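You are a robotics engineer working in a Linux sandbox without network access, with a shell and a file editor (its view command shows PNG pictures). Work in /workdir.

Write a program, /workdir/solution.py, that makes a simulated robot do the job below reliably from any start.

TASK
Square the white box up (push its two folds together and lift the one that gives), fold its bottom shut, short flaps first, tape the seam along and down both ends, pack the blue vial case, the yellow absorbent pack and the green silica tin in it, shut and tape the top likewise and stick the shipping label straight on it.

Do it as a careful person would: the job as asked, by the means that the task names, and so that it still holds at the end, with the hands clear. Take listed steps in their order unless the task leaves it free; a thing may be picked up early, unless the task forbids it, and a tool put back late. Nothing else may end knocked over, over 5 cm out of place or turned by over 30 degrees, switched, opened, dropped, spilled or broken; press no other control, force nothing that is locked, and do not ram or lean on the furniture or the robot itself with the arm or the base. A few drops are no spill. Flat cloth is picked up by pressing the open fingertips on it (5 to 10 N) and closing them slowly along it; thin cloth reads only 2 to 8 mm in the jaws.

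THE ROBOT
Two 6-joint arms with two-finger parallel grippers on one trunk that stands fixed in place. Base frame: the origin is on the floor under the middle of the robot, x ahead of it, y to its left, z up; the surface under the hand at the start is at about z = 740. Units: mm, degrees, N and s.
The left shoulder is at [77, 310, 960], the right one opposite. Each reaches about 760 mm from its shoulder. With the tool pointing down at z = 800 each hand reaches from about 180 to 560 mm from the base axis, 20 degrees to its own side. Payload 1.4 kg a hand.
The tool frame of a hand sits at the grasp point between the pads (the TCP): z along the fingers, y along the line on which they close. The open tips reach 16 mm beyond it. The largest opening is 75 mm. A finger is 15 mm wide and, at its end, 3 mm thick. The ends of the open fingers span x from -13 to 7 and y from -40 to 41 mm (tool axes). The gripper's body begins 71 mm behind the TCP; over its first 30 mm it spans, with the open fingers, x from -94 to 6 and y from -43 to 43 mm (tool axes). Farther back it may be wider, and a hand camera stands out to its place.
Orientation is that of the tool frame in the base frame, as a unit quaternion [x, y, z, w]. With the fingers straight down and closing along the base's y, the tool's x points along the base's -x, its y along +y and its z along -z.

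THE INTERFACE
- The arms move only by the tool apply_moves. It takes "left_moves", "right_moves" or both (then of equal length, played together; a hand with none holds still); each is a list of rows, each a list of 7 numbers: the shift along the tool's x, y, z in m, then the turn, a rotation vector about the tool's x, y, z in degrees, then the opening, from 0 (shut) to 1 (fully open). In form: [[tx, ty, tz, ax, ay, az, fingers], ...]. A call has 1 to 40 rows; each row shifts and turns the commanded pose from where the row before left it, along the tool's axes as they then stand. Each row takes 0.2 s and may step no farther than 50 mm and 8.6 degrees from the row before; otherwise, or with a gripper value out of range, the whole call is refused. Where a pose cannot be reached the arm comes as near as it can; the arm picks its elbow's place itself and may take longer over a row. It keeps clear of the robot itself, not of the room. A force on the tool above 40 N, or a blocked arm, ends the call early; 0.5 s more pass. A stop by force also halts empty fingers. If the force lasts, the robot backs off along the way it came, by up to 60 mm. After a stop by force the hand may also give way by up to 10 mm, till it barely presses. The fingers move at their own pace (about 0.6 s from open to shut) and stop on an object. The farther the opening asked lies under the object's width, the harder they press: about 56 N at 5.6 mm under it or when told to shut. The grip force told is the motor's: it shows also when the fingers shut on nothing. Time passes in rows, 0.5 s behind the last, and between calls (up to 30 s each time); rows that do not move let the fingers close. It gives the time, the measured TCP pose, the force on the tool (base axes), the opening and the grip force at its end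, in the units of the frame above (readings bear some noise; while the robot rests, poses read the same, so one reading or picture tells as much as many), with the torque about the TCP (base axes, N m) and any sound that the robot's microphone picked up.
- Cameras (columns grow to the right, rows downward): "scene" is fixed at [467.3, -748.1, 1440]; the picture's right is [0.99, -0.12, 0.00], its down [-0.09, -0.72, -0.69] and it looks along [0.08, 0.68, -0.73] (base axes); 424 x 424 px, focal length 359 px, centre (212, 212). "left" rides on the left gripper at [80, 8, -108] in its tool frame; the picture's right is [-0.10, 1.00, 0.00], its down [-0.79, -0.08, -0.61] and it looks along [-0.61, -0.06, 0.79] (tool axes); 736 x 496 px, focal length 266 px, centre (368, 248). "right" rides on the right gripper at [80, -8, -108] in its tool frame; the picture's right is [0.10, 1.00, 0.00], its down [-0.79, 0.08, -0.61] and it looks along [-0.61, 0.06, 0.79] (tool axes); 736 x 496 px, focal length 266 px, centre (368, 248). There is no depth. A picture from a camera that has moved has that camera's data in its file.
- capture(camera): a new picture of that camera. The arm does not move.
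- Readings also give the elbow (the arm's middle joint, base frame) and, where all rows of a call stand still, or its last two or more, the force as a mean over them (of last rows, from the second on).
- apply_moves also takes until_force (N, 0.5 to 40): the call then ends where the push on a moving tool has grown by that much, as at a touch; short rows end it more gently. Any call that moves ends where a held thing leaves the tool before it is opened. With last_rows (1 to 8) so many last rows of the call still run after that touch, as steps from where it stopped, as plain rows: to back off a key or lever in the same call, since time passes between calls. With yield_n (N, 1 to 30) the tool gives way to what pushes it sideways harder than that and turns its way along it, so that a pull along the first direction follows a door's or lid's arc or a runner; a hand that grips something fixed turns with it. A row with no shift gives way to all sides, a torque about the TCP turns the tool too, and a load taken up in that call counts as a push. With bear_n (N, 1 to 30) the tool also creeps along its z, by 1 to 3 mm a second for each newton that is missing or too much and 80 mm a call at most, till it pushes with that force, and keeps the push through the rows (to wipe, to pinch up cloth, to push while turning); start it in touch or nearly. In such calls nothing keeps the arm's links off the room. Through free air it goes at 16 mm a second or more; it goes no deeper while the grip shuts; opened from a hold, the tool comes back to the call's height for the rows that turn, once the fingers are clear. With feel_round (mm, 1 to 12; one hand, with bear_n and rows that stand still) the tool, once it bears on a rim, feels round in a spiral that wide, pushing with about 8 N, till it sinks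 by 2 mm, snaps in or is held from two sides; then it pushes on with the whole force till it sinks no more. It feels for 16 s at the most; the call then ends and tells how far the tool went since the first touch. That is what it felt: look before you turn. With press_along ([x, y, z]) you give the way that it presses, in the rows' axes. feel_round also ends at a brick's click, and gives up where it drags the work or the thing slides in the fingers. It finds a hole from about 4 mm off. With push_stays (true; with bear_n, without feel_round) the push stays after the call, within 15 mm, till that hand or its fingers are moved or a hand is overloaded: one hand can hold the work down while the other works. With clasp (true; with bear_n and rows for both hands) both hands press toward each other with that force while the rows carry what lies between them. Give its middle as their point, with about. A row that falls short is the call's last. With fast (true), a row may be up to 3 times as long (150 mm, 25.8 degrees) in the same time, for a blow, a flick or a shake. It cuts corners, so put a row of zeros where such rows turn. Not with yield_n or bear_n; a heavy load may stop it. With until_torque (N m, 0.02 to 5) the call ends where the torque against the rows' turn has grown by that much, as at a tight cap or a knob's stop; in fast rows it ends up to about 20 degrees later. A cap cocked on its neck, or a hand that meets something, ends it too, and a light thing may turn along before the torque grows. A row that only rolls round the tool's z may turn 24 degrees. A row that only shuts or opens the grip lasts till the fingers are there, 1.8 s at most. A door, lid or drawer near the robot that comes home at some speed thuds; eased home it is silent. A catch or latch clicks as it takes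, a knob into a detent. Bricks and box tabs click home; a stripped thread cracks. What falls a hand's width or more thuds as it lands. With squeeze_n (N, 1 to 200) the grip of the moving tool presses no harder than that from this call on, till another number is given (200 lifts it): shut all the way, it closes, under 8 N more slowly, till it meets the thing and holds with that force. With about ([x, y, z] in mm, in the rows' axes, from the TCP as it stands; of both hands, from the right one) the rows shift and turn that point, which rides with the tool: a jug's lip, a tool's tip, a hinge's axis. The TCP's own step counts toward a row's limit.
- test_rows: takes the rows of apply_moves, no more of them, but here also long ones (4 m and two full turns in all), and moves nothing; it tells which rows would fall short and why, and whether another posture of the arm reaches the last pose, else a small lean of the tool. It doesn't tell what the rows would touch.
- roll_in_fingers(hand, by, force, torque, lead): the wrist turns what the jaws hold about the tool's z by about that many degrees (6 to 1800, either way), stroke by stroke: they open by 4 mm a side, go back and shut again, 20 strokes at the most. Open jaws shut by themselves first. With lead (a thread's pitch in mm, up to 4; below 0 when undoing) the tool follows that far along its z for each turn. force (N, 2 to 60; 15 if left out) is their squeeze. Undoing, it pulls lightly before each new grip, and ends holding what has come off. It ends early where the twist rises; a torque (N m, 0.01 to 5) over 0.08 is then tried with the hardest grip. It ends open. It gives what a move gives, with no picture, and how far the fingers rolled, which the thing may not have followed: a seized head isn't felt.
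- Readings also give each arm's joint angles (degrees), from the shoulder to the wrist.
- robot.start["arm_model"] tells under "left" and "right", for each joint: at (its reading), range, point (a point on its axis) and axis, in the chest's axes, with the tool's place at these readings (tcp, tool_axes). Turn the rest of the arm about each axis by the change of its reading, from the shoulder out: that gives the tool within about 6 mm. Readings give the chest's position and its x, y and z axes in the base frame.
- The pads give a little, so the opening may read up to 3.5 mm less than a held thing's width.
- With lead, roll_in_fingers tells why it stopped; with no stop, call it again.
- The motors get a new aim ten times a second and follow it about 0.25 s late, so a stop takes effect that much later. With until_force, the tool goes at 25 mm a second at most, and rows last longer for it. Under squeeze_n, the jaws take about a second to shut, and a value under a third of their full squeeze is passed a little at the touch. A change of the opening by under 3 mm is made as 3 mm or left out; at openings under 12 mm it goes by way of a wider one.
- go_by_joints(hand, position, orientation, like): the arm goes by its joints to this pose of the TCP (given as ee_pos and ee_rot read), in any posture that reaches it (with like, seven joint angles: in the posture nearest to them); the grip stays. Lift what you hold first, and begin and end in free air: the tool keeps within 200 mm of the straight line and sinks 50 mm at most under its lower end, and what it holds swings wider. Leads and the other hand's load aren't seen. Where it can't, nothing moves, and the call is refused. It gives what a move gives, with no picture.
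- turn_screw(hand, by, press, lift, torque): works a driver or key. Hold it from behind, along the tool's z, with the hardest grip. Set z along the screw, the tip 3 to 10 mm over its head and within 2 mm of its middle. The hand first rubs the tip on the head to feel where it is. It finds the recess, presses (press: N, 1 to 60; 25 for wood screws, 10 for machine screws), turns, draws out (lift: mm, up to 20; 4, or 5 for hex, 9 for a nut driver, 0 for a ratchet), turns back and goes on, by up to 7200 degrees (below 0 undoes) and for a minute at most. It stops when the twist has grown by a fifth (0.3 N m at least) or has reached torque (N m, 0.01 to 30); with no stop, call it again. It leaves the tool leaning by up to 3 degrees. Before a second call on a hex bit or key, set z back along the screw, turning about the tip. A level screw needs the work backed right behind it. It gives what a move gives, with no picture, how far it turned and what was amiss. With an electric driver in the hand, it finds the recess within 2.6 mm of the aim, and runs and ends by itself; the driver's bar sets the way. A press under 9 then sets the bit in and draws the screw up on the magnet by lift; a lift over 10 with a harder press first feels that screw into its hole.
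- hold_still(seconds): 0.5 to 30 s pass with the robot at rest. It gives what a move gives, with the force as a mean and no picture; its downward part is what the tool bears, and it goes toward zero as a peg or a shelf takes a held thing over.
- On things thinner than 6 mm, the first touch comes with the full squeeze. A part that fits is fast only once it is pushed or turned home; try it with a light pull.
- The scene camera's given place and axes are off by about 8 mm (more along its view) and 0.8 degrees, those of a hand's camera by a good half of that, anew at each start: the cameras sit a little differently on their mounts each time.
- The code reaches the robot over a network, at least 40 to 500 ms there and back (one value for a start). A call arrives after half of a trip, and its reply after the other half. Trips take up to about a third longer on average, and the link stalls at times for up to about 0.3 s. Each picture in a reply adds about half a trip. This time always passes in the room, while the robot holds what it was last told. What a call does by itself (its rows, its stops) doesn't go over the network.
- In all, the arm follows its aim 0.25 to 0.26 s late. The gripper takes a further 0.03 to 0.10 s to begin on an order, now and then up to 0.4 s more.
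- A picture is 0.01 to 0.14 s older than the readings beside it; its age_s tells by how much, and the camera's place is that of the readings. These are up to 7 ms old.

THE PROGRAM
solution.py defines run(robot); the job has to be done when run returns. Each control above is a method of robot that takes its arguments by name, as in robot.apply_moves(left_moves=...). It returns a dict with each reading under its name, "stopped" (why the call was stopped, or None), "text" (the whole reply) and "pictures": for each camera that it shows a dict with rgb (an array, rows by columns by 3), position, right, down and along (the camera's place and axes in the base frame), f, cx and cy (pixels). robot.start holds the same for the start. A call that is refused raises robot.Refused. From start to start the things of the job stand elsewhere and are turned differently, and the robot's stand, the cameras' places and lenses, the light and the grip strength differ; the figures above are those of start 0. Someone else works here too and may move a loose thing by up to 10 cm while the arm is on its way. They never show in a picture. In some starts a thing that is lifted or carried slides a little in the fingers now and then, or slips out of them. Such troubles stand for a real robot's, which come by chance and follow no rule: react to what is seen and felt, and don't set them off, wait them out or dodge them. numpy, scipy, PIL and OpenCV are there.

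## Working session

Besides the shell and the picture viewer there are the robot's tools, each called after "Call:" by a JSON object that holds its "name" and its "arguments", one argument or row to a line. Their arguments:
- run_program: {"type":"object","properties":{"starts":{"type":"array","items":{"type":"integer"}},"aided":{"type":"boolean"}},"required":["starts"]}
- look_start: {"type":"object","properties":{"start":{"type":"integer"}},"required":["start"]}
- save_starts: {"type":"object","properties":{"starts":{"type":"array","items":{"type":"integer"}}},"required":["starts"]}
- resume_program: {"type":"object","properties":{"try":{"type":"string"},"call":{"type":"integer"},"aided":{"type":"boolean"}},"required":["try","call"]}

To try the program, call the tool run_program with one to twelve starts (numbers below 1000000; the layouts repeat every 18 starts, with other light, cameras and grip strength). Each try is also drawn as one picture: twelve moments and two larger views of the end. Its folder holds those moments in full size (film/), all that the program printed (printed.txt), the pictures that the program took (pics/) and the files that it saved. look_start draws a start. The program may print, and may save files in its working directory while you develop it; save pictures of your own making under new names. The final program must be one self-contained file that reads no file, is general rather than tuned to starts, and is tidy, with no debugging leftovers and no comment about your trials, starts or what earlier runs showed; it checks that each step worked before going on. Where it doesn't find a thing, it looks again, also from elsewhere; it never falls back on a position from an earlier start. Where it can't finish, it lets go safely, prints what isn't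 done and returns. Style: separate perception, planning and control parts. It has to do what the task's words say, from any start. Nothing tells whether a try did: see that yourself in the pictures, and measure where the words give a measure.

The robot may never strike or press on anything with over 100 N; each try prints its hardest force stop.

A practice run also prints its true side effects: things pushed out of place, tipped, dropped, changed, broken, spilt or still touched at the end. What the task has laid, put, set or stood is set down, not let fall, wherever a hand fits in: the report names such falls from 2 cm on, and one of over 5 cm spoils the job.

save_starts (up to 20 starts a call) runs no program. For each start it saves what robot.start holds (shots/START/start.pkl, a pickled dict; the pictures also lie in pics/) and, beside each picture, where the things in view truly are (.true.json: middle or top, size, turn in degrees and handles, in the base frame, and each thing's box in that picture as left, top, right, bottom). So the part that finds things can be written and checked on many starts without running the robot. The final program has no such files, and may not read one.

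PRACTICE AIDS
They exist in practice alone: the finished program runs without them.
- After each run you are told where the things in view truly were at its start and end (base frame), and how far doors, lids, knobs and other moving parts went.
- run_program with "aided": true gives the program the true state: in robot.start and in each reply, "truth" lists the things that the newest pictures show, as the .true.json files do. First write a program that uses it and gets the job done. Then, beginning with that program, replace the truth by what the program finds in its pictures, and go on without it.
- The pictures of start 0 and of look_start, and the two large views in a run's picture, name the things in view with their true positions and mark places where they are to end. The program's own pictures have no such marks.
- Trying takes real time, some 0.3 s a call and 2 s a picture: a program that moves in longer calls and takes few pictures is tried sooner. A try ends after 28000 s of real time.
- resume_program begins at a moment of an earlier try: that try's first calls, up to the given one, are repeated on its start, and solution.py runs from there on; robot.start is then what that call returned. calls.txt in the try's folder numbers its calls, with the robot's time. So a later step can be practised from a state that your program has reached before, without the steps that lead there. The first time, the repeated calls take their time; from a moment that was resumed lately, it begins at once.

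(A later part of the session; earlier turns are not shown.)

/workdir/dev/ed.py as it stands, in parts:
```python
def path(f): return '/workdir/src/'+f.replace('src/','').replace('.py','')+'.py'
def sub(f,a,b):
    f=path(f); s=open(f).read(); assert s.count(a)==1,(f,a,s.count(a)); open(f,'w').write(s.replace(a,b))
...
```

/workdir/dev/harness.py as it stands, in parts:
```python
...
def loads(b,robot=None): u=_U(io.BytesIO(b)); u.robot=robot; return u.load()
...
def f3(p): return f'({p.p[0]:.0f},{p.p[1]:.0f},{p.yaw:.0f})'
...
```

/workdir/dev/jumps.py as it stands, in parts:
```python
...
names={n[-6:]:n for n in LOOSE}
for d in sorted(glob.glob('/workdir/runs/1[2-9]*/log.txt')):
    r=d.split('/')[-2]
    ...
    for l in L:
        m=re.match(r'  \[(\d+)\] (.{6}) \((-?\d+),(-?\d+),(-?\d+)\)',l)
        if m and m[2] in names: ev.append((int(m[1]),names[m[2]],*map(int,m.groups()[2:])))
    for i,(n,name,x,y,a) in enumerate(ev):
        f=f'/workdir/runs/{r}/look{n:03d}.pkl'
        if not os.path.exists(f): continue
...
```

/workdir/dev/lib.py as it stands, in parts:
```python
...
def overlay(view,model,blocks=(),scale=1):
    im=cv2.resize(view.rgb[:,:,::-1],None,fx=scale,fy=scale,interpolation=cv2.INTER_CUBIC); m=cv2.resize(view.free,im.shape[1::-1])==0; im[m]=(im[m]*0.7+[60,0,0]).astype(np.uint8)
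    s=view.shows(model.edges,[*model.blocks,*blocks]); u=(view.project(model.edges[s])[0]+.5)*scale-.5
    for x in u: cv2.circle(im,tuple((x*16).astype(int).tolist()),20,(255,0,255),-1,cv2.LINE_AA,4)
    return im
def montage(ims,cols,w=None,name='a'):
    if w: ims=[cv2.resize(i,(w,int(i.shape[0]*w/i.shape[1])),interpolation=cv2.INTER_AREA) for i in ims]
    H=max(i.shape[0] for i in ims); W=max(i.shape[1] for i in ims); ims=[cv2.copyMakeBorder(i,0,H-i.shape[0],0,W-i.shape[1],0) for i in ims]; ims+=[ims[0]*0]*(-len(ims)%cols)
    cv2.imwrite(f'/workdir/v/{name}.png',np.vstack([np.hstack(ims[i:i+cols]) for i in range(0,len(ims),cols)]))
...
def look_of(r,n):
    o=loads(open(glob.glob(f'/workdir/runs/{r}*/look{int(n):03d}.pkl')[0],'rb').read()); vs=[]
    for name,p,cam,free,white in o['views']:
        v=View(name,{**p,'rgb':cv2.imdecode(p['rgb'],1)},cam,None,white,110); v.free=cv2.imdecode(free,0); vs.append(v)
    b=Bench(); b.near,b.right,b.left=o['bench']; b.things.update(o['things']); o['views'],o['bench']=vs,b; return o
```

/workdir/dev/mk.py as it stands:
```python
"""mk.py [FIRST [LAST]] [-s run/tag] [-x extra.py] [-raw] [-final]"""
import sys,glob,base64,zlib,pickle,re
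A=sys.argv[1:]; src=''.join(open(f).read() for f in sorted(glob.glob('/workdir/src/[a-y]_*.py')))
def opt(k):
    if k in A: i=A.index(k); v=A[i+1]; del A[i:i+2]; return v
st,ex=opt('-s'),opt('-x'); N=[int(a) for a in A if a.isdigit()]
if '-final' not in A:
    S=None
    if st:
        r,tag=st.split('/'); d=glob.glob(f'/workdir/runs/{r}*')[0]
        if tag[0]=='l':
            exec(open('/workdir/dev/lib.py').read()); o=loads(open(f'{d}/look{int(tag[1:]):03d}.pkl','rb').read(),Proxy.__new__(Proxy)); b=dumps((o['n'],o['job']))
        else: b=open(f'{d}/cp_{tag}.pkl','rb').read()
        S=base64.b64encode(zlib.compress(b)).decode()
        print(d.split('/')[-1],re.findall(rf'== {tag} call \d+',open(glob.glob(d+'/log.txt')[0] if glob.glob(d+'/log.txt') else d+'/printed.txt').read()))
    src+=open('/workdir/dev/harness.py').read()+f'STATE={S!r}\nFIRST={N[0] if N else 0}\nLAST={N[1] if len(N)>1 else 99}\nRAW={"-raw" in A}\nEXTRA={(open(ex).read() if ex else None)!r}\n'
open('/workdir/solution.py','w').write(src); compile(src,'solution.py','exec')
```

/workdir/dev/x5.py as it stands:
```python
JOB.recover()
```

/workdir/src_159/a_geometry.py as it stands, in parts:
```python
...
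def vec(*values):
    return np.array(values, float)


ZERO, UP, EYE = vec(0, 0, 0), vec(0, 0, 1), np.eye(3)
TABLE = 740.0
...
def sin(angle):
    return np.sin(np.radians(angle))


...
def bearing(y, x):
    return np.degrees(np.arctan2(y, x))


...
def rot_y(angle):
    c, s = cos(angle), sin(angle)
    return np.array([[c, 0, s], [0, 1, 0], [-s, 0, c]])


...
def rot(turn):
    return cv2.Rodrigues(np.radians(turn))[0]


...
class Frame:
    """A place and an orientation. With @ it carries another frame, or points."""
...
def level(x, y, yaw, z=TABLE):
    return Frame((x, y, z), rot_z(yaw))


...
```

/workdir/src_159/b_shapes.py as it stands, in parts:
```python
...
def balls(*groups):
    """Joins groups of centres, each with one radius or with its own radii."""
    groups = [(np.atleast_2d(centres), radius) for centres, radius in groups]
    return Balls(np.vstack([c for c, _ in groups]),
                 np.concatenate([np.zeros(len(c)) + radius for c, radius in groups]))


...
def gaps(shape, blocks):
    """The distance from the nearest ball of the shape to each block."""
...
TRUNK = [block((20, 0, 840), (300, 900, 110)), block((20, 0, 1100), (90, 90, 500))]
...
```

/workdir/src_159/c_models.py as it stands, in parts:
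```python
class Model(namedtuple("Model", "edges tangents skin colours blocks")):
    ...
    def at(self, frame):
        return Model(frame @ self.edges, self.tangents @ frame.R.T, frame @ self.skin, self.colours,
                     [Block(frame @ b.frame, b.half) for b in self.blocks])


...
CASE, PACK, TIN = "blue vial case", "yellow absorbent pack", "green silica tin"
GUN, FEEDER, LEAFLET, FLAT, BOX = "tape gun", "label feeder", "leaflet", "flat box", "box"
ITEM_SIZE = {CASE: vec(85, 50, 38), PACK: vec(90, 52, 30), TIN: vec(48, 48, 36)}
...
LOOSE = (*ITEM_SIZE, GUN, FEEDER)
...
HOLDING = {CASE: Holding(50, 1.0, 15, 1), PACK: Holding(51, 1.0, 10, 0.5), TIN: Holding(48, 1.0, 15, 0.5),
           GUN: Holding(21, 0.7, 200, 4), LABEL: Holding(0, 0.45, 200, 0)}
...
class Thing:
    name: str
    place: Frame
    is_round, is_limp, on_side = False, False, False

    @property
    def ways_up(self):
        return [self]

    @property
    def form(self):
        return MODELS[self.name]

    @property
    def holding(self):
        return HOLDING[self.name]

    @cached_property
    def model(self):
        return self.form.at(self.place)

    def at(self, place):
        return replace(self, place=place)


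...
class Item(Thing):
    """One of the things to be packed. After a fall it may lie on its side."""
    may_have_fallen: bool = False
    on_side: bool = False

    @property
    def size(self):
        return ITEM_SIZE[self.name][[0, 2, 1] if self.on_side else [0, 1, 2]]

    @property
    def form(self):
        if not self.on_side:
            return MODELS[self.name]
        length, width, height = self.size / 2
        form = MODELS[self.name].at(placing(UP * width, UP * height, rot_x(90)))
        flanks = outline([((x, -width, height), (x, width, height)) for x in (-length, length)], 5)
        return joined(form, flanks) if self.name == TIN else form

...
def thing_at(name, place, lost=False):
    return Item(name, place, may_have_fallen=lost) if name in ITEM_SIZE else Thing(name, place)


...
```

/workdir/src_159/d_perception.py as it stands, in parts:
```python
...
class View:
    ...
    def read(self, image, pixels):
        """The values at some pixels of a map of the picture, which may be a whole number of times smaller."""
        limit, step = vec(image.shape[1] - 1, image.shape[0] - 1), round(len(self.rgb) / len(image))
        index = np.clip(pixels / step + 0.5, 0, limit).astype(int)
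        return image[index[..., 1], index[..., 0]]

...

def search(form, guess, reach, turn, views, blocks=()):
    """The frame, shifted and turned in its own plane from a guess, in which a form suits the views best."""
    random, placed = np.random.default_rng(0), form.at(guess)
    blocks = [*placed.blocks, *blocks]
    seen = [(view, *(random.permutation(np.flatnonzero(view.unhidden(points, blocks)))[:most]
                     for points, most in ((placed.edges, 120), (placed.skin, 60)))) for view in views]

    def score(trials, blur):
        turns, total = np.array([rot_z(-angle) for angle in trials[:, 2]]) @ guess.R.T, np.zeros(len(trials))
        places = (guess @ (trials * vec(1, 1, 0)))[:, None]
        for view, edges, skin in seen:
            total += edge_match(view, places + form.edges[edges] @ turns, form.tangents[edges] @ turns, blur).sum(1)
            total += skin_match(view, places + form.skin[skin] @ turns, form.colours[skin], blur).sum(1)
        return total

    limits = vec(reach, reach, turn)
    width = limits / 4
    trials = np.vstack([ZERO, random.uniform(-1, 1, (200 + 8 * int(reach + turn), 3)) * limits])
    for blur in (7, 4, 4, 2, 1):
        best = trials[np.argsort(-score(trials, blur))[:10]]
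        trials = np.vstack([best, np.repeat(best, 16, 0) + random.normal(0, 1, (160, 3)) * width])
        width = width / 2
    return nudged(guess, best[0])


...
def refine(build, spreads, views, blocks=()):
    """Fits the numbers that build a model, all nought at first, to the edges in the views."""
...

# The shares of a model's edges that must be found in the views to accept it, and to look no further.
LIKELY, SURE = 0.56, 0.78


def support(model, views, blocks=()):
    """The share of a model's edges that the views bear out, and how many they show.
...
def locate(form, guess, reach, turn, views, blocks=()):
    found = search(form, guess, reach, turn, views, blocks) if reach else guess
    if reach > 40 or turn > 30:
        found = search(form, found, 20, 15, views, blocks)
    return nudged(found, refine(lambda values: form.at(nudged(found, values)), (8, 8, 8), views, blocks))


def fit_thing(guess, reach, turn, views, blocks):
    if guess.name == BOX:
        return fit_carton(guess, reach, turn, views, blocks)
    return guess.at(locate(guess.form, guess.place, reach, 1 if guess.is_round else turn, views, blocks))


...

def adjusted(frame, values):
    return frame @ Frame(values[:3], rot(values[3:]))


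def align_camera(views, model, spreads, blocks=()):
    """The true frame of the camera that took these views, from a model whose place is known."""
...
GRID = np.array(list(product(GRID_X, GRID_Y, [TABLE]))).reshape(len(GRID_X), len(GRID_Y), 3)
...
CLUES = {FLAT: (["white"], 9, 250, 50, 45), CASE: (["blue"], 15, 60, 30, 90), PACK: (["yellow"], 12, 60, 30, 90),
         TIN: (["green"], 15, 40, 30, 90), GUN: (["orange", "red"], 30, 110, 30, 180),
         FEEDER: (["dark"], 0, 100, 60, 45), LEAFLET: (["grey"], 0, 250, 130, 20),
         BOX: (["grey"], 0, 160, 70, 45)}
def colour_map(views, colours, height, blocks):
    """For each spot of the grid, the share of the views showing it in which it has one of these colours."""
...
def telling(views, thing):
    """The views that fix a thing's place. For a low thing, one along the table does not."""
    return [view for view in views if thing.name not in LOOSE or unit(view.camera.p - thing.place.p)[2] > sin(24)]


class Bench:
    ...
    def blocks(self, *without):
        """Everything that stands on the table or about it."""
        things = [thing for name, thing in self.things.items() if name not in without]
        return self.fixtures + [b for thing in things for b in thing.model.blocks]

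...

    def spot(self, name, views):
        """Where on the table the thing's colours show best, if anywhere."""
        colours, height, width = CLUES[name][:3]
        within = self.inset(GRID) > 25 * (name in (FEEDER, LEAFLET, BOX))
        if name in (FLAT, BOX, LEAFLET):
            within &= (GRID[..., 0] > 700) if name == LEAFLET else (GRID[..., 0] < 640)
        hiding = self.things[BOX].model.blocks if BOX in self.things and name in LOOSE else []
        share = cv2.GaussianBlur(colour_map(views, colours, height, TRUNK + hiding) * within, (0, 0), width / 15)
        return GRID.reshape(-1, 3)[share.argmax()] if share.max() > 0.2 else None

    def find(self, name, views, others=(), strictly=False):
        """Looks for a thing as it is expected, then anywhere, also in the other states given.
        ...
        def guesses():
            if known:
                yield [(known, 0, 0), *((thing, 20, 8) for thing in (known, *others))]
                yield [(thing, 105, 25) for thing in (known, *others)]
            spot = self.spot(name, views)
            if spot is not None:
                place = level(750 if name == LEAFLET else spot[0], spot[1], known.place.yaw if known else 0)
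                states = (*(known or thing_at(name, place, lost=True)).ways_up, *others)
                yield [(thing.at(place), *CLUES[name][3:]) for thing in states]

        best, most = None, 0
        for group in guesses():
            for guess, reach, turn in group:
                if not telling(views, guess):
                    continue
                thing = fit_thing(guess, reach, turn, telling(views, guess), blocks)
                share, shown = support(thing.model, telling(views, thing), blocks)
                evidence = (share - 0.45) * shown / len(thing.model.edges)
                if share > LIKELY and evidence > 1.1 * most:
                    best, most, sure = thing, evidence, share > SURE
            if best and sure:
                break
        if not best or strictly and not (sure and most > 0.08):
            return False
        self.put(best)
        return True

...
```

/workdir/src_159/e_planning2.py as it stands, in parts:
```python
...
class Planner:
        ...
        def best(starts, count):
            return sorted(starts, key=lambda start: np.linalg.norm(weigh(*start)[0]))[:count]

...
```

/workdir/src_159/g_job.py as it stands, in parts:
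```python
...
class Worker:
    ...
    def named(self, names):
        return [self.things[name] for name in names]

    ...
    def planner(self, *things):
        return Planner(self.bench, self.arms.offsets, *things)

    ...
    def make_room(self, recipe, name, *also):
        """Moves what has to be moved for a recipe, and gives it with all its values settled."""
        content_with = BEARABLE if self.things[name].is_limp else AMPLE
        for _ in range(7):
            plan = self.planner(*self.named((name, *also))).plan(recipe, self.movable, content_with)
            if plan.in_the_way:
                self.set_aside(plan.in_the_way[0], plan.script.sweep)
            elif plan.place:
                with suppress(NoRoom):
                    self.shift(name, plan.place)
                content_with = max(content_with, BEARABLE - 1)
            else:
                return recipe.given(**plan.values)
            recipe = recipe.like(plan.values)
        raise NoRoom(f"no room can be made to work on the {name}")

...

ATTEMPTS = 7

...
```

View /workdir/v/a.png

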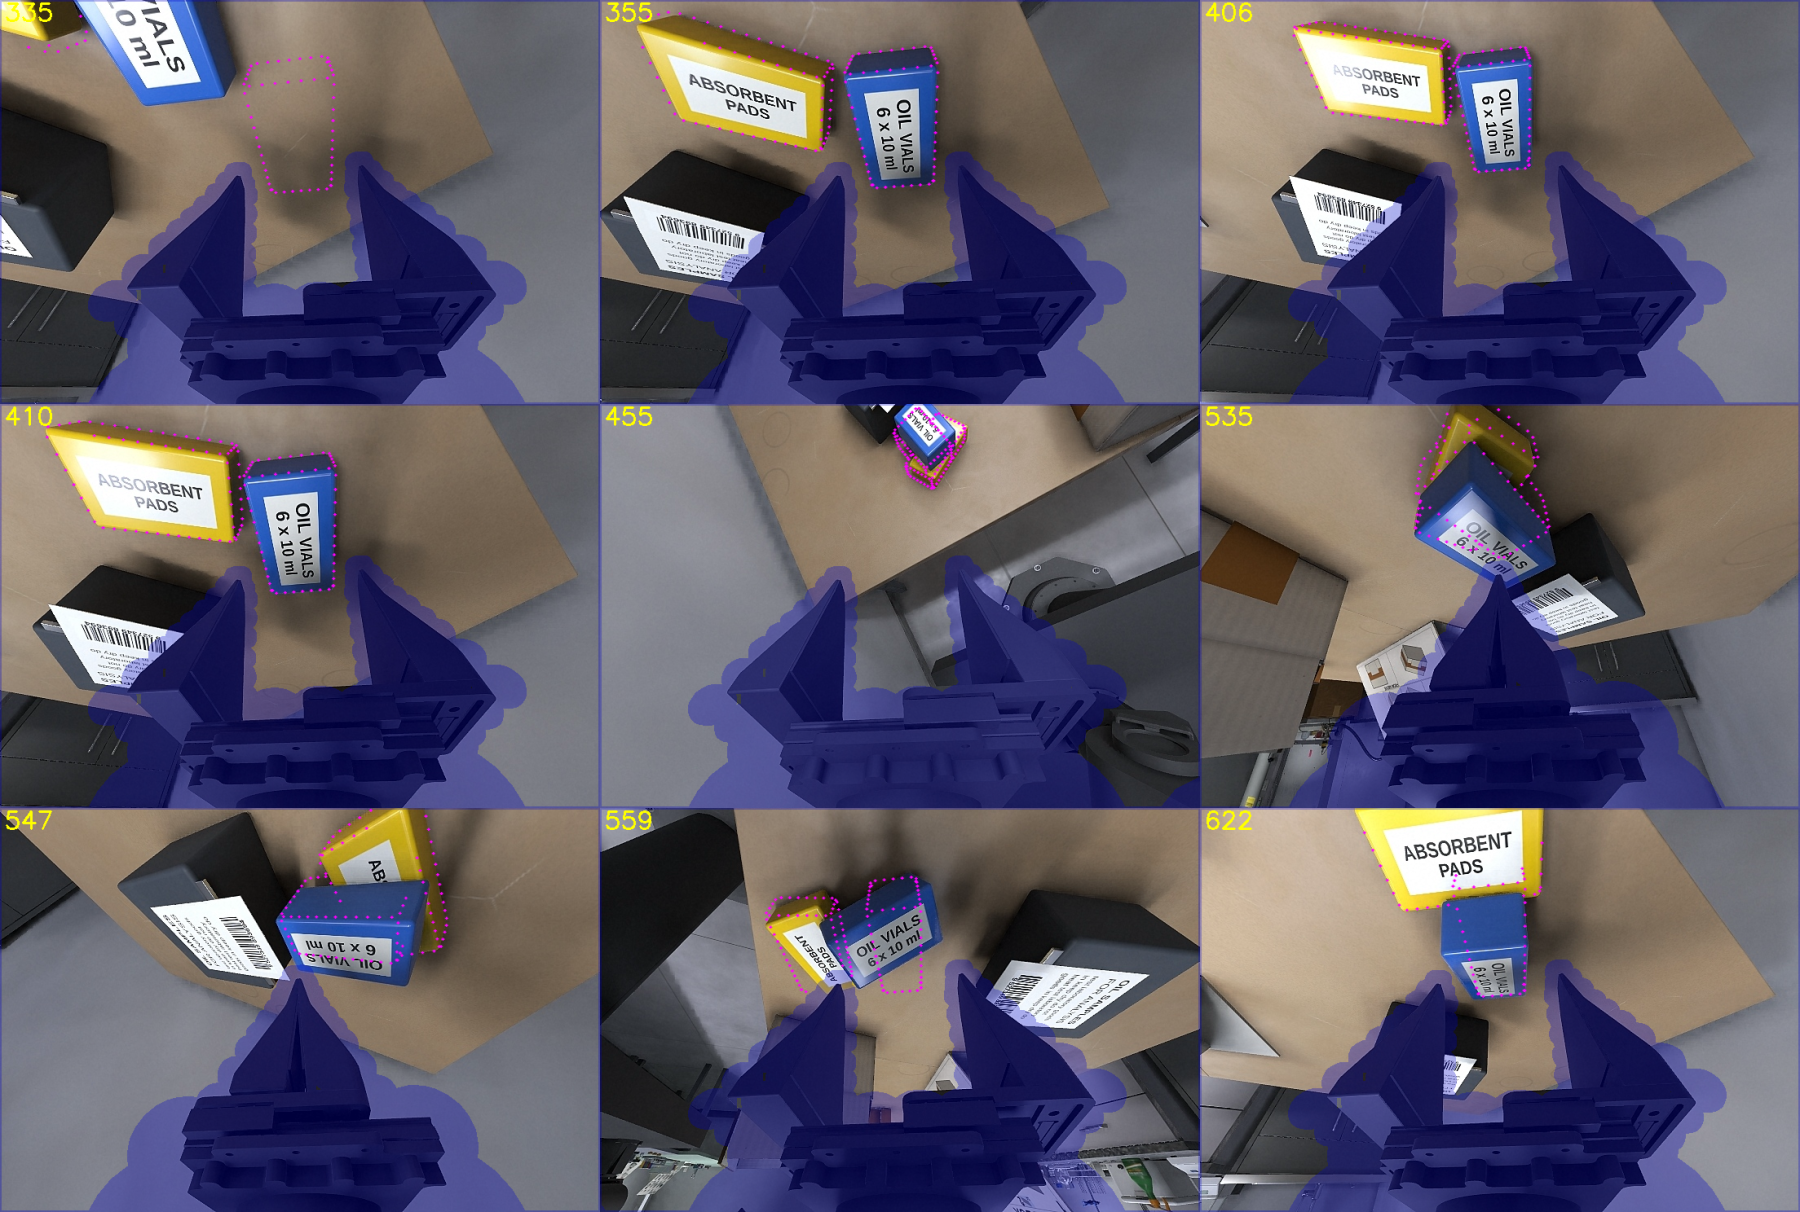

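```bash
cd /workdir && sed -n 389,464p src/e_planning3.py; sed -n 510,551p src/e_planning3.py; sed -n 14,130p src/a_geometry.py | grep -n -A7 "^class Frame\|def yaw\|def apart\|^def level\|^def placing\|def raised\|def backed\|^def rot_y\|def shifted\|^def block"
```

```text
def grasp_of(point, tilt, flipped=False, turn=0.0):
    """The tool in a thing's frame, pointing down and along its x."""
    return Frame(ZERO, rot_z(turn)) @ Frame(point, axes((sin(tilt), 0, -cos(tilt)), X if flipped else -X))


# The gun can be worked only with this grasp, which is out of reach unless it lies near and at an angle.
WORKING_GRASP = grasp_of((-85.5, HANDLE[1], 21), 15, flipped=True)


def carrying_grasp(tilt, flipped=False):
    return grasp_of((-99.5, HANDLE[1], 21), tilt, flipped)


def add_taking(script, thing, hand, grasp, lift, beside=None):
    """The run called rising is only checked: the thing must not come up under another, such as the label."""
    tool, opening, beside = thing.place @ grasp, thing.holding.opening, beside and padded(beside, 6)
    rise = min(lift, 55)
    script.add("ready", beside, False, **{hand: Aim(tool.backed(75), opening), OTHER[hand]: REST[OTHER[hand]]})
    script.add("near", beside, False, **{hand: Aim(tool.backed(45), opening)})
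    script.add("take", beside, False, **{hand: Aim(tool, opening)})
    script.add("take", thing.model, **{hand: Aim(tool, opening)})
    script.add("rising", thing.at(thing.place.raised(rise)).model, **{hand: Aim(tool.raised(rise), opening)})
    script.add("lift", beside, False, **{hand: Aim(tool.raised(lift), 0.0)})
    script.grasp = grasp


def moving(thing, hand, grasp, goal, lift, beside=None):
    script = Script()
    add_taking(script, thing, hand, grasp, lift, beside)
    for place in way(thing.place.raised(lift), goal.raised(lift), count=8):
        script.add("carry", beside, False, thing.at(place).model, **{hand: Aim(place @ grasp, 0.0)})
    for back in (0, 75):
        script.add("leave", beside, False, **{hand: Aim((goal @ grasp).backed(back), thing.holding.opening)})
    script.result = thing.at(goal)
    return script


def item_grasp(item, tilt, ahead, flipped, end, spin):
    if item.name == TIN:
        return grasp_of((0, 0, item.size[2] - 12), tilt, flipped, spin - item.place.yaw if item.is_round else end)
    return grasp_of((ahead, 0, item.size[2] - 10), tilt, flipped, end)


@recipe(tilt=(0, 16, 49), spin=(-100, 0, 100), turn=(-90, 0, 90), lift=(12, 20, 120),
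        end=[0, 180], flipped=[False, True])
def setting_aside(item, hand, spot, tilt, spin, turn, lift, end, flipped):
    """An oblong item is best laid pointing ahead, as it is then easy to grip for packing.

    The hand tilts less toward the heels of its fingers, which would otherwise graze the table.
    """
    grasp = item_grasp(item, tilt if flipped else 0.75 * tilt, 0, flipped, end, spin)
    yaw = item.place.yaw if item.is_round else 180 * round(item.place.yaw / 180)
    return moving(item, hand, grasp, level(*spot[:2], yaw + turn), lift)


@recipe(toward=(-70, 0, 70), tilt=(10, 25, 38), roll=(-100, 0, 100), heading=(-70, 0, 70), distance=(60, 100, 130))
def drawing_in(item, hand, toward, tilt, roll, heading, distance):
    """A fingertip on top of an item that cannot be gripped where it lies slides it toward the arm."""
    x, y, _ = item.place.p - arm_base(hand)
    script, outward = Script(), bearing(y, x)
    R, drag = leaning(outward + toward, tilt, outward + toward + roll), rot_z(outward + heading) @ -X

    def add(name, share, height, force=0, pull=0, **other):
        script.result = item.at(item.place.shifted(drag * distance * share))
        aim = touch(Frame(), script.result.place.p - 8 * drag + UP * (item.size[2] + height), R, -UP, force)
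        script.add(name, script.result.model, **{hand: aim._replace(push=aim.push + drag * pull)}, **other)

    add("ready", 0, 45, **{OTHER[hand]: REST[OTHER[hand]]})
    for share, height, force, pull in ((0, 0, 0, 0), (0, 0, 6, 0), (0.3, 0, 6, 3), (0.65, 0, 6, 3), (1, 0, 6, 3),
                                       (1, 0, 0, 0), (1, 45, 0, 0)):
        add("draw", share, height, force, pull)
    return script



# Where each item lies across the box; the tin lies on the case. All keep to the middle of its
# length, where the short flaps can swing down past them.
STOWAGE = {CASE: -38, PACK: 38, TIN: -38}


@recipe(station=((360, 420, 480), (-170, 0, 150), (55, 90, 125)),
        tilt=(0, 10, 30), ahead=(-10, 5, 20), along=(-7, 0, 7), cant=(13, 15, 17), spin=(-100, 0, 100),
        end=[0, 180], flipped=[False, True])
def packing(carton, item, hand, base, tilt, ahead, along, cant, spin, end, flipped):
    """An item goes in lengthwise, canted so that the body of the hand stays in the middle of the box."""
    script, width, across = Script(), item.size[1], STOWAGE[item.name]
    grasp = item_grasp(item, tilt, ahead, flipped, end, spin)
    add_taking(script, item, hand, grasp, 60, carton.solid)
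    heading = spin - item.place.yaw if item.is_round else end
    R = rot_x(np.sign(across) * cant) @ rot_z(90 + 90 * SIDE[hand] - heading)

    def add(name, height, share, play):
        place = Frame((along, across * share, FLOOR + base + width / 2 * sin(cant) + height), R)
        script.add(name, carton.model, share == 1,
                   **{hand: Aim(carton.frame @ place @ grasp, (width + play) / FULL_OPENING)})

    clear = LONG_HINGE + FLAP + 14 - FLOOR - base
    add("above", clear, 0, 0)
    for height, share in ((95 - base, 0.45), (50 - base, 1), (0, 1)):
        add("lower", height, share, 0)
    for height, share in ((30, 1), (105 - base, 0.45), (clear, 0)):
        add("leave", height, share, 9)
    return script


@recipe(spin=(-50, 0, 50), nod=(-18, 0, 18), pan=(-24, 0, 24), height=(285, 305, 335), hand=list(HANDS))
def peering(carton, spin, nod, pan, height, hand):
    """A hand's camera looks down into the open box."""
    script, R = Script(), rot_z(spin + 90 - 90 * SIDE[hand]) @ rot_x(nod) @ rot_y(pan) @ DOWN
    tool = Frame(carton.frame @ (UP * height), R) @ camera_mount(hand).inverse
    script.add("ready", carton.solid, False, **{**REST, hand: Aim(tool, 1.0)})
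    return script


PINCHING_TIP = vec(-3, 0, 16)

51:def rot_y(angle):
52-    c, s = cos(angle), sin(angle)
53-    return np.array([[c, 0, s], [0, 1, 0], [-s, 0, c]])
54-
55-
56-def rot_z(angle):
57-    c, s = cos(angle), sin(angle)
58-    return np.array([[c, -s, 0], [s, c, 0], [0, 0, 1]])
--
82:class Frame:
83-    """A place and an orientation. With @ it carries another frame, or points."""
84-
85-    def __init__(self, p=ZERO, R=EYE):
86-        self.p, self.R = np.asarray(p, float), R
87-
88-    def __matmul__(self, other):
89-        if isinstance(other, Frame):
--
98:    def yaw(self):
99-        return bearing(self.R[1, 0], self.R[0, 0])
100-
101:    def shifted(self, shift):
102-        return Frame(self.p + shift, self.R)
103-
104:    def raised(self, height):
105-        return self.shifted(UP * height)
106-
107:    def backed(self, distance):
108-        return self.shifted(-distance * self.R[:, 2])
109-
110:    def apart(self, other):
111-        """The distance and the angle to another frame."""
112-        return np.linalg.norm(other.p - self.p), np.linalg.norm(turn_of(self.R.T @ other.R))
113-
114-    def toward(self, other, share):
115-        return Frame(self.p + (other.p - self.p) * share,
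116-                     self.R @ rot(turn_of(self.R.T @ other.R) * share))
117-
```

```bash
cd /workdir && export OMP_NUM_THREADS=1; cat > dev/t.py <<'E'
from ed import *
sub('c_models.py','''    is_round, is_limp, on_side = False, False, False
''','''    is_round = is_limp = is_perched = on_side = may_have_fallen = False
''')
sub('c_models.py','After a fall it may lie on its side."""','After a fall it may lie on its side, or be perched on another thing."""')
sub('c_models.py','''    @property
    def holding(self):
        return HOLDING[self.name]._replace(width=self.size[1])
''','''    def perches(self, top):
        """The ways in which it may lie on something so high, or be propped against it."""
        slope, lies = bearing(top, 0.75 * self.size[0]), [Frame(UP * top)]
        if top < 45:
            lies += [Frame(UP * self.size[0] / 2 * sin(slope), rot_y(way * slope)) for way in (-1, 1)]
        return [item.at(self.place @ lie) for item in self.ways_up for lie in lies]

    @property
    def is_perched(self):
        return self.place.p[2] > TABLE + 3

    @property
    def holding(self):
        return HOLDING[self.name]._replace(width=self.size[1])
''')
sub('d_perception.py','''    return guess.at(locate(guess.form, guess.place, reach, 1 if guess.is_round else turn, views, blocks))
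''','''    if guess.is_perched:
        return fit_perched(guess, reach, turn, views, blocks)
    return guess.at(locate(guess.form, guess.place, reach, 1 if guess.is_round else turn, views, blocks))


def fit_perched(guess, reach, turn, views, blocks):
    """An item that does not lie on the table, with its height and its slope."""
    below = level(*guess.place.p[:2], guess.place.yaw)
    lie = below.inverse @ guess.place
    rough = locate(guess.form.at(lie), below, reach, turn, views, blocks) @ lie
    place = adjusted(rough, refine(lambda values: guess.form.at(adjusted(rough, values)), [5] * 6, views, blocks))
    return guess.at(place if guess.at(place).is_perched else level(*place.p[:2], place.yaw))
''')
sub('d_perception.py','''def adjusted(frame, values):
    return frame @ Frame(values[:3], rot(values[3:]))


''','')
sub('d_perception.py','''def search(form,''','''def adjusted(frame, values):
    return frame @ Frame(values[:3], rot(values[3:]))


def search(form,''')
sub('d_perception.py','''    def spot(self, name, views):
        """Where on the table the thing's colours show best, if anywhere."""
        colours, height, width = CLUES[name][:3]
''','''    def spot(self, name, views, raised=0.0):
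        """Where on the table the thing's colours show best, if anywhere."""
        colours, height, width = CLUES[name][:3]
''')
sub('d_perception.py','''        share = cv2.GaussianBlur(colour_map(views, colours, height, TRUNK + hiding) * within, (0, 0), width / 15)
        return GRID.reshape(-1, 3)[share.argmax()] if share.max() > 0.2 else None
''','''        share = colour_map(views, colours, height + raised, TRUNK + hiding)
        share = cv2.GaussianBlur(share * within, (0, 0), width / 15)
        return GRID.reshape(-1, 3)[share.argmax()] if share.max() > 0.2 else None

    def perches(self, name, views):
        """The ways in which an item that has fallen may have come to lie on another thing."""
        for other in self.things.values():
            if other.name != name and other.name in (*LOOSE, FLAT):
                top = other.model.edges[:, 2].max() - TABLE
                spot = self.spot(name, views, top)
                if spot is not None and gaps(balls((spot + UP * top, 0)), other.model.blocks).min() < 45:
                    yield from thing_at(name, level(*spot[:2], 0), lost=True).perches(top)
''')
sub('d_perception.py','''                yield [(thing.at(place), *CLUES[name][3:]) for thing in states]
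''','''                yield [(thing.at(place), *CLUES[name][3:]) for thing in states]
            if known.may_have_fallen if known else name in ITEM_SIZE:
                yield [(thing, *CLUES[name][3:]) for thing in self.perches(name, views)]
''')
sub('g_job.py','''        for _ in range(7):
            plan = self.planner(*self.named((name, *also))).plan(recipe, self.movable, content_with)
''','''        for _ in range(7):
            things = self.named((name, *also))
            plan = self.planner(*things).plan(recipe, () if things[-1].is_perched else self.movable, content_with)
''')
sub('g_job.py','ATTEMPTS = 7','ATTEMPTS = 9')
E
python dev/t.py; cat > dev/t.py <<'E'
from lib import *
ims=[]
def views_of(r,ns):
    os_=[look_of(r,n) for n in ns]; return os_[0]['bench'],[v for o in os_ for v in o['views']]
for ns in ((425,),(425,428),(428,),(428,431,435,439,443,447,451,455),(535,),(547,),(559,),(585,),(585,588),(618,),(622,)):
    b,vs=views_of('160_start164',ns); b.things.pop(CASE,None); t=time.time()
    ok=b.find(CASE,vs)
    if not ok: print(ns,'not found'); continue
    c=b.things[CASE]; print(ns,(c.place@vec(0,0,c.size[2]/2)),round(c.place.yaw),c.place.R[2].round(2).tolist(),c.on_side,support(c.model,telling(vs,c),b.blocks(CASE)),f'{time.time()-t:.1f}s')
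    v=[v for v in vs if v.name=='left'][-1]
    im=overlay(v,c.model,[],1); cv2.putText(im,str(ns[-1]),(5,25),0,1,(0,255,255),2); ims.append(im)
montage(ims,4,480)
E
python dev/t.py
```

```text
(425,) [489.8 287.1 759. ] 10 [0.0, 0.0, 1.0] False (np.float64(0.8607050314574906), 100) 0.8s
(425, 428) [489.6 285.8 759. ] 8 [0.0, 0.0, 1.0] False (np.float64(0.8134110988207477), 204) 1.6s
(428,) [488.6 285.7 759. ] 8 [0.0, 0.0, 1.0] False (np.float64(0.812943984189036), 100) 0.8s
(428, 431, 435, 439, 443, 447, 451, 455) [487.4 280.6 759. ] 0 [0.0, 0.0, 1.0] False (np.float64(0.8029955067427591), 702) 5.3s
(535,) [502.4 273.5 759. ] 12 [0.0, 0.0, 1.0] False (np.float64(0.804547427040258), 85) 0.7s
(547,) [486.5 286.9 788.5] 10 [-0.0, -0.0, 1.0] False (np.float64(0.9358503199713343), 99) 2.1s
(559,) [443.9 284.4 774.3] 39 [-0.4, -0.02, 0.92] False (np.float64(0.9632074655616513), 117) 2.2s
(585,) [443.1 287.5 773.9] 38 [-0.41, -0.03, 0.91] False (np.float64(0.9542059843690288), 133) 2.2s
(585, 588) [443.4 287.9 773.2] 38 [-0.41, -0.02, 0.91] False (np.float64(0.9669342751923898), 262) 4.3s
(618,) [444.  288.4 772.6] 38 [-0.43, -0.01, 0.9] False (np.float64(0.9544829098482643), 110) 2.2s
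(622,) [443.9 289.5 773.2] 39 [-0.42, -0.0, 0.91] False (np.float64(0.9610796954986758), 79) 1.7s
```

View /workdir/v/a.png

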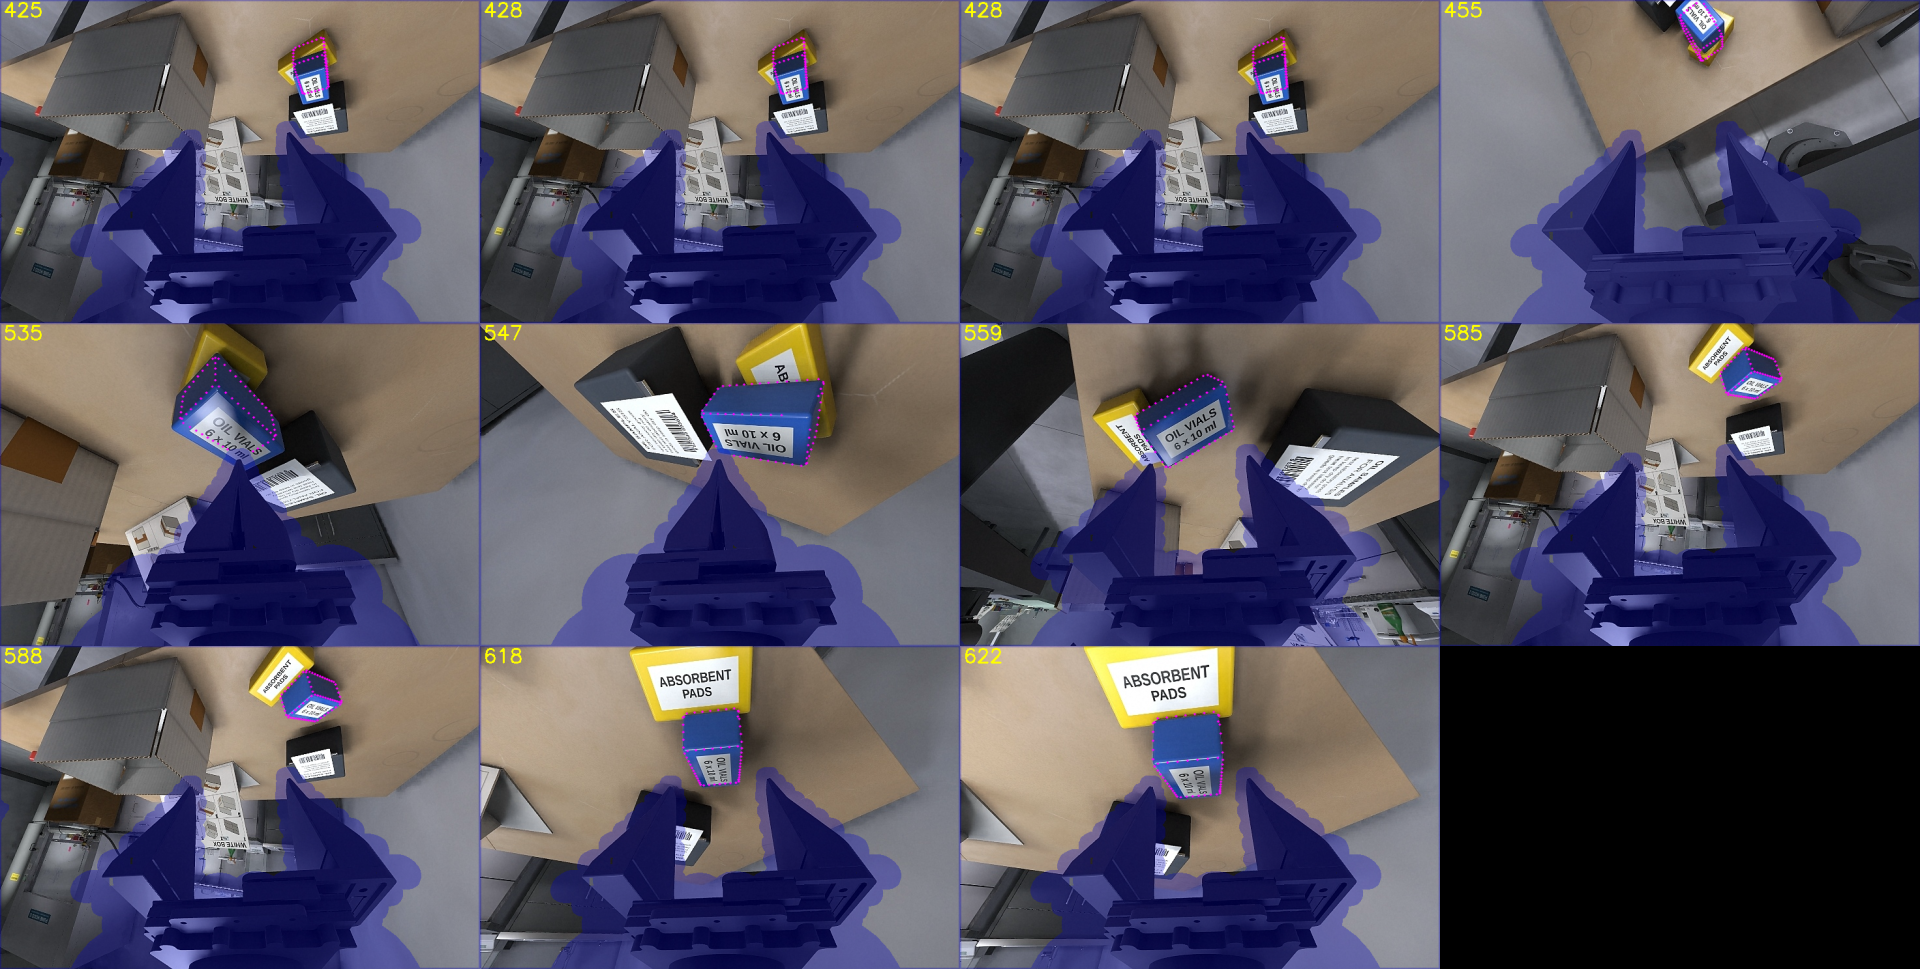

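```bash
cd /workdir && export OMP_NUM_THREADS=1; cp dev/t.py dev/perch.py; cat > dev/t.py <<'E'
from ed import *
sub('d_perception.py','''        best, most = None, 0
''','''        best, most, closeness = None, 0, 0
''')
sub('d_perception.py','''                    best, most, sure = thing, evidence, share > SURE
            if best and sure:
                break
        if not best or strictly and not (sure and most > 0.08):
''','''                    best, most, closeness = thing, evidence, share
            if best and closeness > (CERTAIN if best.may_have_fallen else SURE):
                break
        if not best or strictly and (closeness < SURE or most < 0.08):
''')
sub('d_perception.py','''# The shares of a model's edges that must be found in the views to accept it, and to look no further.
LIKELY, SURE = 0.56, 0.78
''','''# The shares of a model's edges that must be found in the views to accept it, to look no further,
# and to do so even for an item that has fallen.
LIKELY, SURE, CERTAIN = 0.56, 0.78, 0.92
''')
E
python dev/t.py; python dev/perch.py; cat > dev/t.py <<'E'
from lib import *
import re,os
names={n[-6:]:n for n in ITEM_SIZE}
k=0
for d in sorted(glob.glob('/workdir/runs/1[2-9]*/log.txt')):
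    r=d.split('/')[-2]
    if int(r[:3])<127 or '164' in r: continue
    for l in open(d).read().splitlines():
        m=re.match(r'  \[(\d+)\] (.{6}) \((-?\d+),(-?\d+),(-?\d+)\)',l)
        if not(m and m[2] in names): continue
        n,name=int(m[1]),names[m[2]]
        f=f'/workdir/runs/{r}/look{n:03d}.pkl'
        if not os.path.exists(f): continue
        try: o=loads(open(f,'rb').read())
        except Exception: continue
        was=o['things'].get(name)
        if was and not was.may_have_fallen: continue
        if name in [l.thing.name for l in o['load'].values() if l]: continue
        o=look_of(r,n); b=o['bench']; t=time.time()
        ok=b.find(name,o['views']); c=b.things.get(name)
        print(r,n,l[9:40].strip(),'=>',ok and (f3(c.place),round(c.place.p[2]-TABLE),c.on_side,round(support(c.model,telling(o['views'],c),b.blocks(name))[0],2)),f'{time.time()-t:.0f}s')
E
timeout 500 python dev/t.py | cut -c1-130 | head -70
```

```text
(425,) [487.7 287.1 787.8] 10 [-0.0, -0.02, 1.0] False (np.float64(0.9693205784163801), 137) 2.2s
(425, 428) [487.9 287.1 787.7] 10 [-0.0, -0.02, 1.0] False (np.float64(0.9672881656555006), 274) 4.2s
(428,) [487.8 287.  787.8] 10 [-0.0, -0.02, 1.0] False (np.float64(0.9675362799294986), 137) 2.2s
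(428, 431, 435, 439, 443, 447, 451, 455) [487.3 287.  788.3] 9 [-0.0, -0.01, 1.0] False (np.float64(0.9106698971046944), 996) 16.5s
(535,) [488.4 283.3 788.6] 10 [0.02, -0.01, 1.0] False (np.float64(0.9342682445554541), 112) 2.3s
(547,) [486.5 286.9 788.5] 10 [-0.0, -0.0, 1.0] False (np.float64(0.9358503199713343), 99) 2.4s
(559,) [443.9 284.4 774.3] 39 [-0.4, -0.02, 0.92] False (np.float64(0.9632074655616513), 117) 2.4s
(585,) [443.1 287.5 773.9] 38 [-0.41, -0.03, 0.91] False (np.float64(0.9542059843690288), 133) 2.4s
(585, 588) [443.4 287.9 773.2] 38 [-0.41, -0.02, 0.91] False (np.float64(0.9669342751923898), 262) 4.7s
(618,) [444.  288.4 772.6] 38 [-0.43, -0.01, 0.9] False (np.float64(0.9544829098482643), 110) 2.5s
(622,) [443.9 289.5 773.2] 39 [-0.42, -0.0, 0.91] False (np.float64(0.9610796954986758), 79) 1.7s
130_start68 330 case (520,347,23) T (521,340,2 => ('(520,347,23)', 0, False, np.float64(0.93)) 1s
130_start68 334 case (521,350,23) T (521,340,2 => ('(521,350,23)', 0, False, np.float64(0.96)) 0s
130_start68 338 case (521,351,23) T (521,340,2 => ('(521,351,23)', 0, False, np.float64(0.95)) 0s
135_start89 479 case (450,277,12) T (453,279,- => ('(450,277,12)', 0, False, np.float64(0.91)) 2s
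135_start89 485 case (450,278,12) T (453,279,- => ('(450,278,12)', 0, False, np.float64(0.95)) 0s
135_start89 489 case (450,279,12) T (453,279,- => ('(450,279,12)', 0, False, np.float64(0.93)) 0s
149_start116 342 case (332,243,66) T  1s => ('(332,243,66)', 0, False, np.float64(0.88)) 2s
149_start116 348 case (334,239,65) T  0s => ('(334,239,64)', 0, False, np.float64(0.86)) 2s
149_start116 352 case (334,238,64) T  0s => ('(334,238,64)', 0, False, np.float64(0.93)) 0s
149_start117 441 pack (450,311,-6) T  1s => ('(449,311,-6)', 0, False, np.float64(0.98)) 1s
149_start117 460 pack (450,312,-7) T  0s => ('(450,312,-7)', 0, False, np.float64(0.92)) 0s
149_start117 464 pack (451,310,-7) T  0s => ('(451,310,-7)', 0, False, np.float64(0.96)) 0s
149_start126 509 a tin (444,-368,1) T  0s => ('(444,-368,1)', 0, False, np.float64(0.96)) 1s
149_start126 515 a tin (444,-465,14) T  0s => ('(444,-465,13)', 0, False, np.float64(0.95)) 0s
149_start126 521 a tin (444,-463,14) T  0s => ('(444,-463,14)', 0, False, np.float64(0.97)) 0s
149_start126 525 a tin (445,-462,14) T  0s => ('(445,-463,14)', 0, False, np.float64(1.0)) 0s
149_start126 543 a tin (440,-473,1) T  0s => ('(440,-473,-1)', 0, False, np.float64(0.94)) 1s
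149_start126 549 a tin (440,-474,1) T  0s => ('(440,-474,1)', 0, False, np.float64(0.99)) 0s
149_start126 553 a tin (440,-474,1) T  0s => ('(440,-474,1)', 0, False, np.float64(0.98)) 0s
150_start115 456 a tin (341,-451,-0) T  2s => ('(341,-451,-0)', 0, False, np.float64(0.96)) 1s
150_start115 462 a tin (348,-456,-0) T  0s => ('(348,-456,-1)', 0, False, np.float64(0.87)) 1s
150_start115 466 a tin (348,-455,-0) T  0s => ('(348,-455,-0)', 0, False, np.float64(0.96)) 0s
152_start136 56 pack (428,267,-11) T  1s => ('(428,267,-11)', 0, False, np.float64(0.97)) 1s
152_start136 62 pack (429,268,-11) T  0s => ('(429,268,-11)', 0, False, np.float64(0.93)) 0s
152_start136 66 pack (429,268,-11) T  0s => ('(429,268,-11)', 0, False, np.float64(0.91)) 1s
152_start136 78 pack (429,516,9) T  0s => ('(429,516,8)', 0, False, np.float64(0.96)) 0s
158_start155 451 a tin (381,-323,-0) T  1s => ('(381,-323,0)', 0, False, np.float64(0.97)) 1s
158_start155 457 a tin (385,-323,-0) T  0s => ('(385,-323,-0)', 0, False, np.float64(0.93)) 0s
158_start155 461 a tin (386,-322,-0) T  0s => ('(386,-322,-0)', 0, False, np.float64(0.97)) 0s
160_start162 57 case (493,189,-40) T  1s => ('(493,189,-40)', 0, False, np.float64(0.95)) 1s
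160_start162 63 case (499,190,-39) T  0s => ('(499,190,-39)', 0, False, np.float64(0.97)) 0s
160_start162 201 case (494,187,-39) T  0s => ('(494,188,-39)', 0, False, np.float64(0.92)) 2s
160_start162 339 case (499,186,-39) T  0s => ('(499,186,-39)', 0, False, np.float64(0.95)) 0s
160_start162 346 case (503,188,-40) T  0s => ('(503,188,-39)', 0, False, np.float64(0.82)) 1s
160_start162 352 case (494,188,-39) T  0s => ('(494,188,-39)', 0, False, np.float64(0.94)) 0s
160_start162 356 case (496,185,-40) T  0s => ('(495,186,-40)', 0, False, np.float64(0.99)) 0s
160_start162 373 case (496,189,-39) T  1s => ('(496,189,-39)', 0, False, np.float64(0.98)) 1s
160_start162 379 case (496,187,-40) T  0s => ('(496,187,-40)', 0, False, np.float64(0.93)) 0s
160_start162 383 case (496,186,-40) T  0s => ('(496,186,-40)', 0, False, np.float64(0.93)) 0s
```

```bash
cd /workdir && export OMP_NUM_THREADS=1; python dev/mk.py 6 8 -s 160_start164/r415 -x dev/x5.py
```

```text
160_start164 ['== r415 call 415']
```

Call:
{"name": "resume_program", "arguments": {
  "try": "160_start164",
  "call": 415
}}

```text
start 164: the program ran to its end; ended at 991 s after 106 calls; force stops 0; side effects: none; picture: runs/161_start164/film.png
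truly, at the start (base frame, mm): white box middle [479.0, -13.0, 742.0], turned -67.0 degrees; blue vial case middle [423.0, 171.0, 759.0], turned 1.0 degrees; white box inside top [437.0, -30.0, 818.0], turned -67.0 degrees; yellow absorbent pack middle [462.0, 286.0, 755.0], turned 118.0 degrees; green silica tin middle [464.0, -350.0, 758.0], turned -80.0 degrees; shipping label middle [583.0, 311.0, 815.0], turned -76.0 degrees; white box left bottom flap middle [387.0, -13.0, 748.0], turned to 0.0 degrees (shut 90.0, open 0.0); white box front bottom flap middle [397.0, -47.0, 742.0], turned to 0.0 degrees (shut 90.0, open 0.0); white box back bottom flap middle [454.0, -185.0, 751.0], turned to 0.0 degrees (shut 90.0, open 0.0); white box left wall middle [465.0, 20.0, 748.0], turned to 2.0 degrees (shut 90.0, open 0.0); white box back wall middle [536.0, -151.0, 751.0], turned to 178.0 degrees (shut 90.0, open 0.0); white box left top flap middle [544.0, 52.0, 748.0], turned to 0.0 degrees (shut 90.0, open 0.0); white box front top flap middle [561.0, 21.0, 742.0], turned to 0.0 degrees (shut 90.0, open 0.0); white box back top flap middle [618.0, -117.0, 751.0], turned to 0.0 degrees (shut 90.0, open 0.0)
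truly, at the end (base frame, mm): white box middle [490.0, 175.0, 792.0], turned -56.0 degrees; blue vial case middle [461.0, 155.0, 766.0], turned -50.0 degrees; white box inside top [427.0, 132.0, 748.0], turned -56.0 degrees; yellow absorbent pack middle [402.0, 105.0, 762.0], turned 124.0 degrees; green silica tin middle [464.0, -350.0, 758.0], turned -80.0 degrees; shipping label middle [583.0, 311.0, 815.0], turned -76.0 degrees; white box front top flap middle [486.0, 172.0, 881.0], turned to 7.9 degrees (shut 90.0, open 0.0); white box back top flap middle [365.0, 87.0, 881.0], turned to 1.3 degrees (shut 90.0, open 0.0); white box right top flap middle [490.0, 40.0, 877.0], turned to 1.4 degrees (shut 90.0, open 0.0); white box left top flap middle [363.0, 224.0, 877.0], turned to -0.6 degrees (shut 90.0, open 0.0); white box back wall middle [364.0, 87.0, 792.0], turned to 90.7 degrees (shut 90.0, open 0.0); white box right wall middle [490.0, 39.0, 792.0], turned to 89.3 degrees (shut 90.0, open 0.0); white box left wall middle [364.0, 223.0, 792.0], turned to 89.3 degrees (shut 90.0, open 0.0); white box back bottom flap middle [396.0, 109.0, 742.0], turned to 90.1 degrees (shut 90.0, open 0.0); white box front bottom flap middle [458.0, 154.0, 742.0], turned to 90.1 degrees (shut 90.0, open 0.0); white box right bottom flap middle [468.0, 70.0, 746.0], turned to 89.8 degrees (shut 90.0, open 0.0)
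truly, parts that move: white box left bottom flap turns from 90 (shut) to 0 (open) degrees: 0 at the start, -1.6 to 151 on the way, 89.9 at the end; white box front bottom flap turns from 90 (shut) to 0 (open) degrees: 0 at the start, -1.5 to 90.3 on the way, 90.1 at the end; white box back bottom flap turns from 90 (shut) to 0 (open) degrees: 0 at the start, -1.5 to 90.3 on the way, 90.1 at the end; white box left wall turns from 90 (shut) to 0 (open) degrees: 2 at the start, 2 to 132.8 on the way, 89.3 at the end; white box back wall turns from 90 (shut) to 0 (open) degrees: 178 at the start, 47.2 to 178 on the way, 90.7 at the end; white box left top flap turns from 90 (shut) to 0 (open) degrees: 0 at the start, -1.3 to 0.9 on the way, -0.6 at the end; white box front top flap turns from 90 (shut) to 0 (open) degrees: 0 at the start, -0.3 to 19.1 on the way, 7.9 at the end; white box back top flap turns from 90 (shut) to 0 (open) degrees: 0 at the start, 0 to 10.1 on the way, 1.3 at the end
== r415 call 415 t=0
  [425] box (403,-28,83) tip0 lean0 [0,0,0,0] T  1s
  [428] l case (488,287,10) T  2s
== 6 call 428 t=825
   pack the blue vial case
 packing  w4.6 1s  
  [434] t pack (471,277,-62) T  0s
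  [434] l case (486,287,10) T  0s
  [438] l case (486,287,10) T  0s
  [445] box (403,-27,83) tip0 lean0 [0,0,0,0] T  1s
 peering  w0.2 0s  
  [455] box (402,-27,83) tip0 lean0 [0,0,0,0] T  1s
== 7 call 457 t=876
   pack the yellow absorbent pack
 FAIL packing (401,41,101) marg1@above6=5 body1@lower8=6 feeder/0@take2=9
 setting_aside  w4.9 1s  feeder/0@take2=5
  [463] t pack (473,272,-63) T  0s
  [467] t pack (475,271,-63) T  0s
  [479] t pack (430,455,-1) T  0s
 packing ->(437,117,125) w1.3 2s  
 shifting  w0.7 1s  
  [485] box (404,-30,82) tip0 lean0 [0,0,0,0] T  1s
  [492] t pack NOT FOUND, guess (430,455,-1) T  0s
  [492] box (436,124,123) tip0 lean0 [0,0,0,0] T  1s
 packing  w0.9 0s  
  [498] t pack (429,454,-1) T  0s
  [502] t pack (430,453,-1) T  0s
  [509] box (436,121,123) tip0 lean0 [0,0,0,0] T  1s
 peering  w0.0 0s  
  [519] box (431,120,124) tip0 lean0 [0,0,0,0] T  1s
== 8 call 521 t=991
END cpu 33
```

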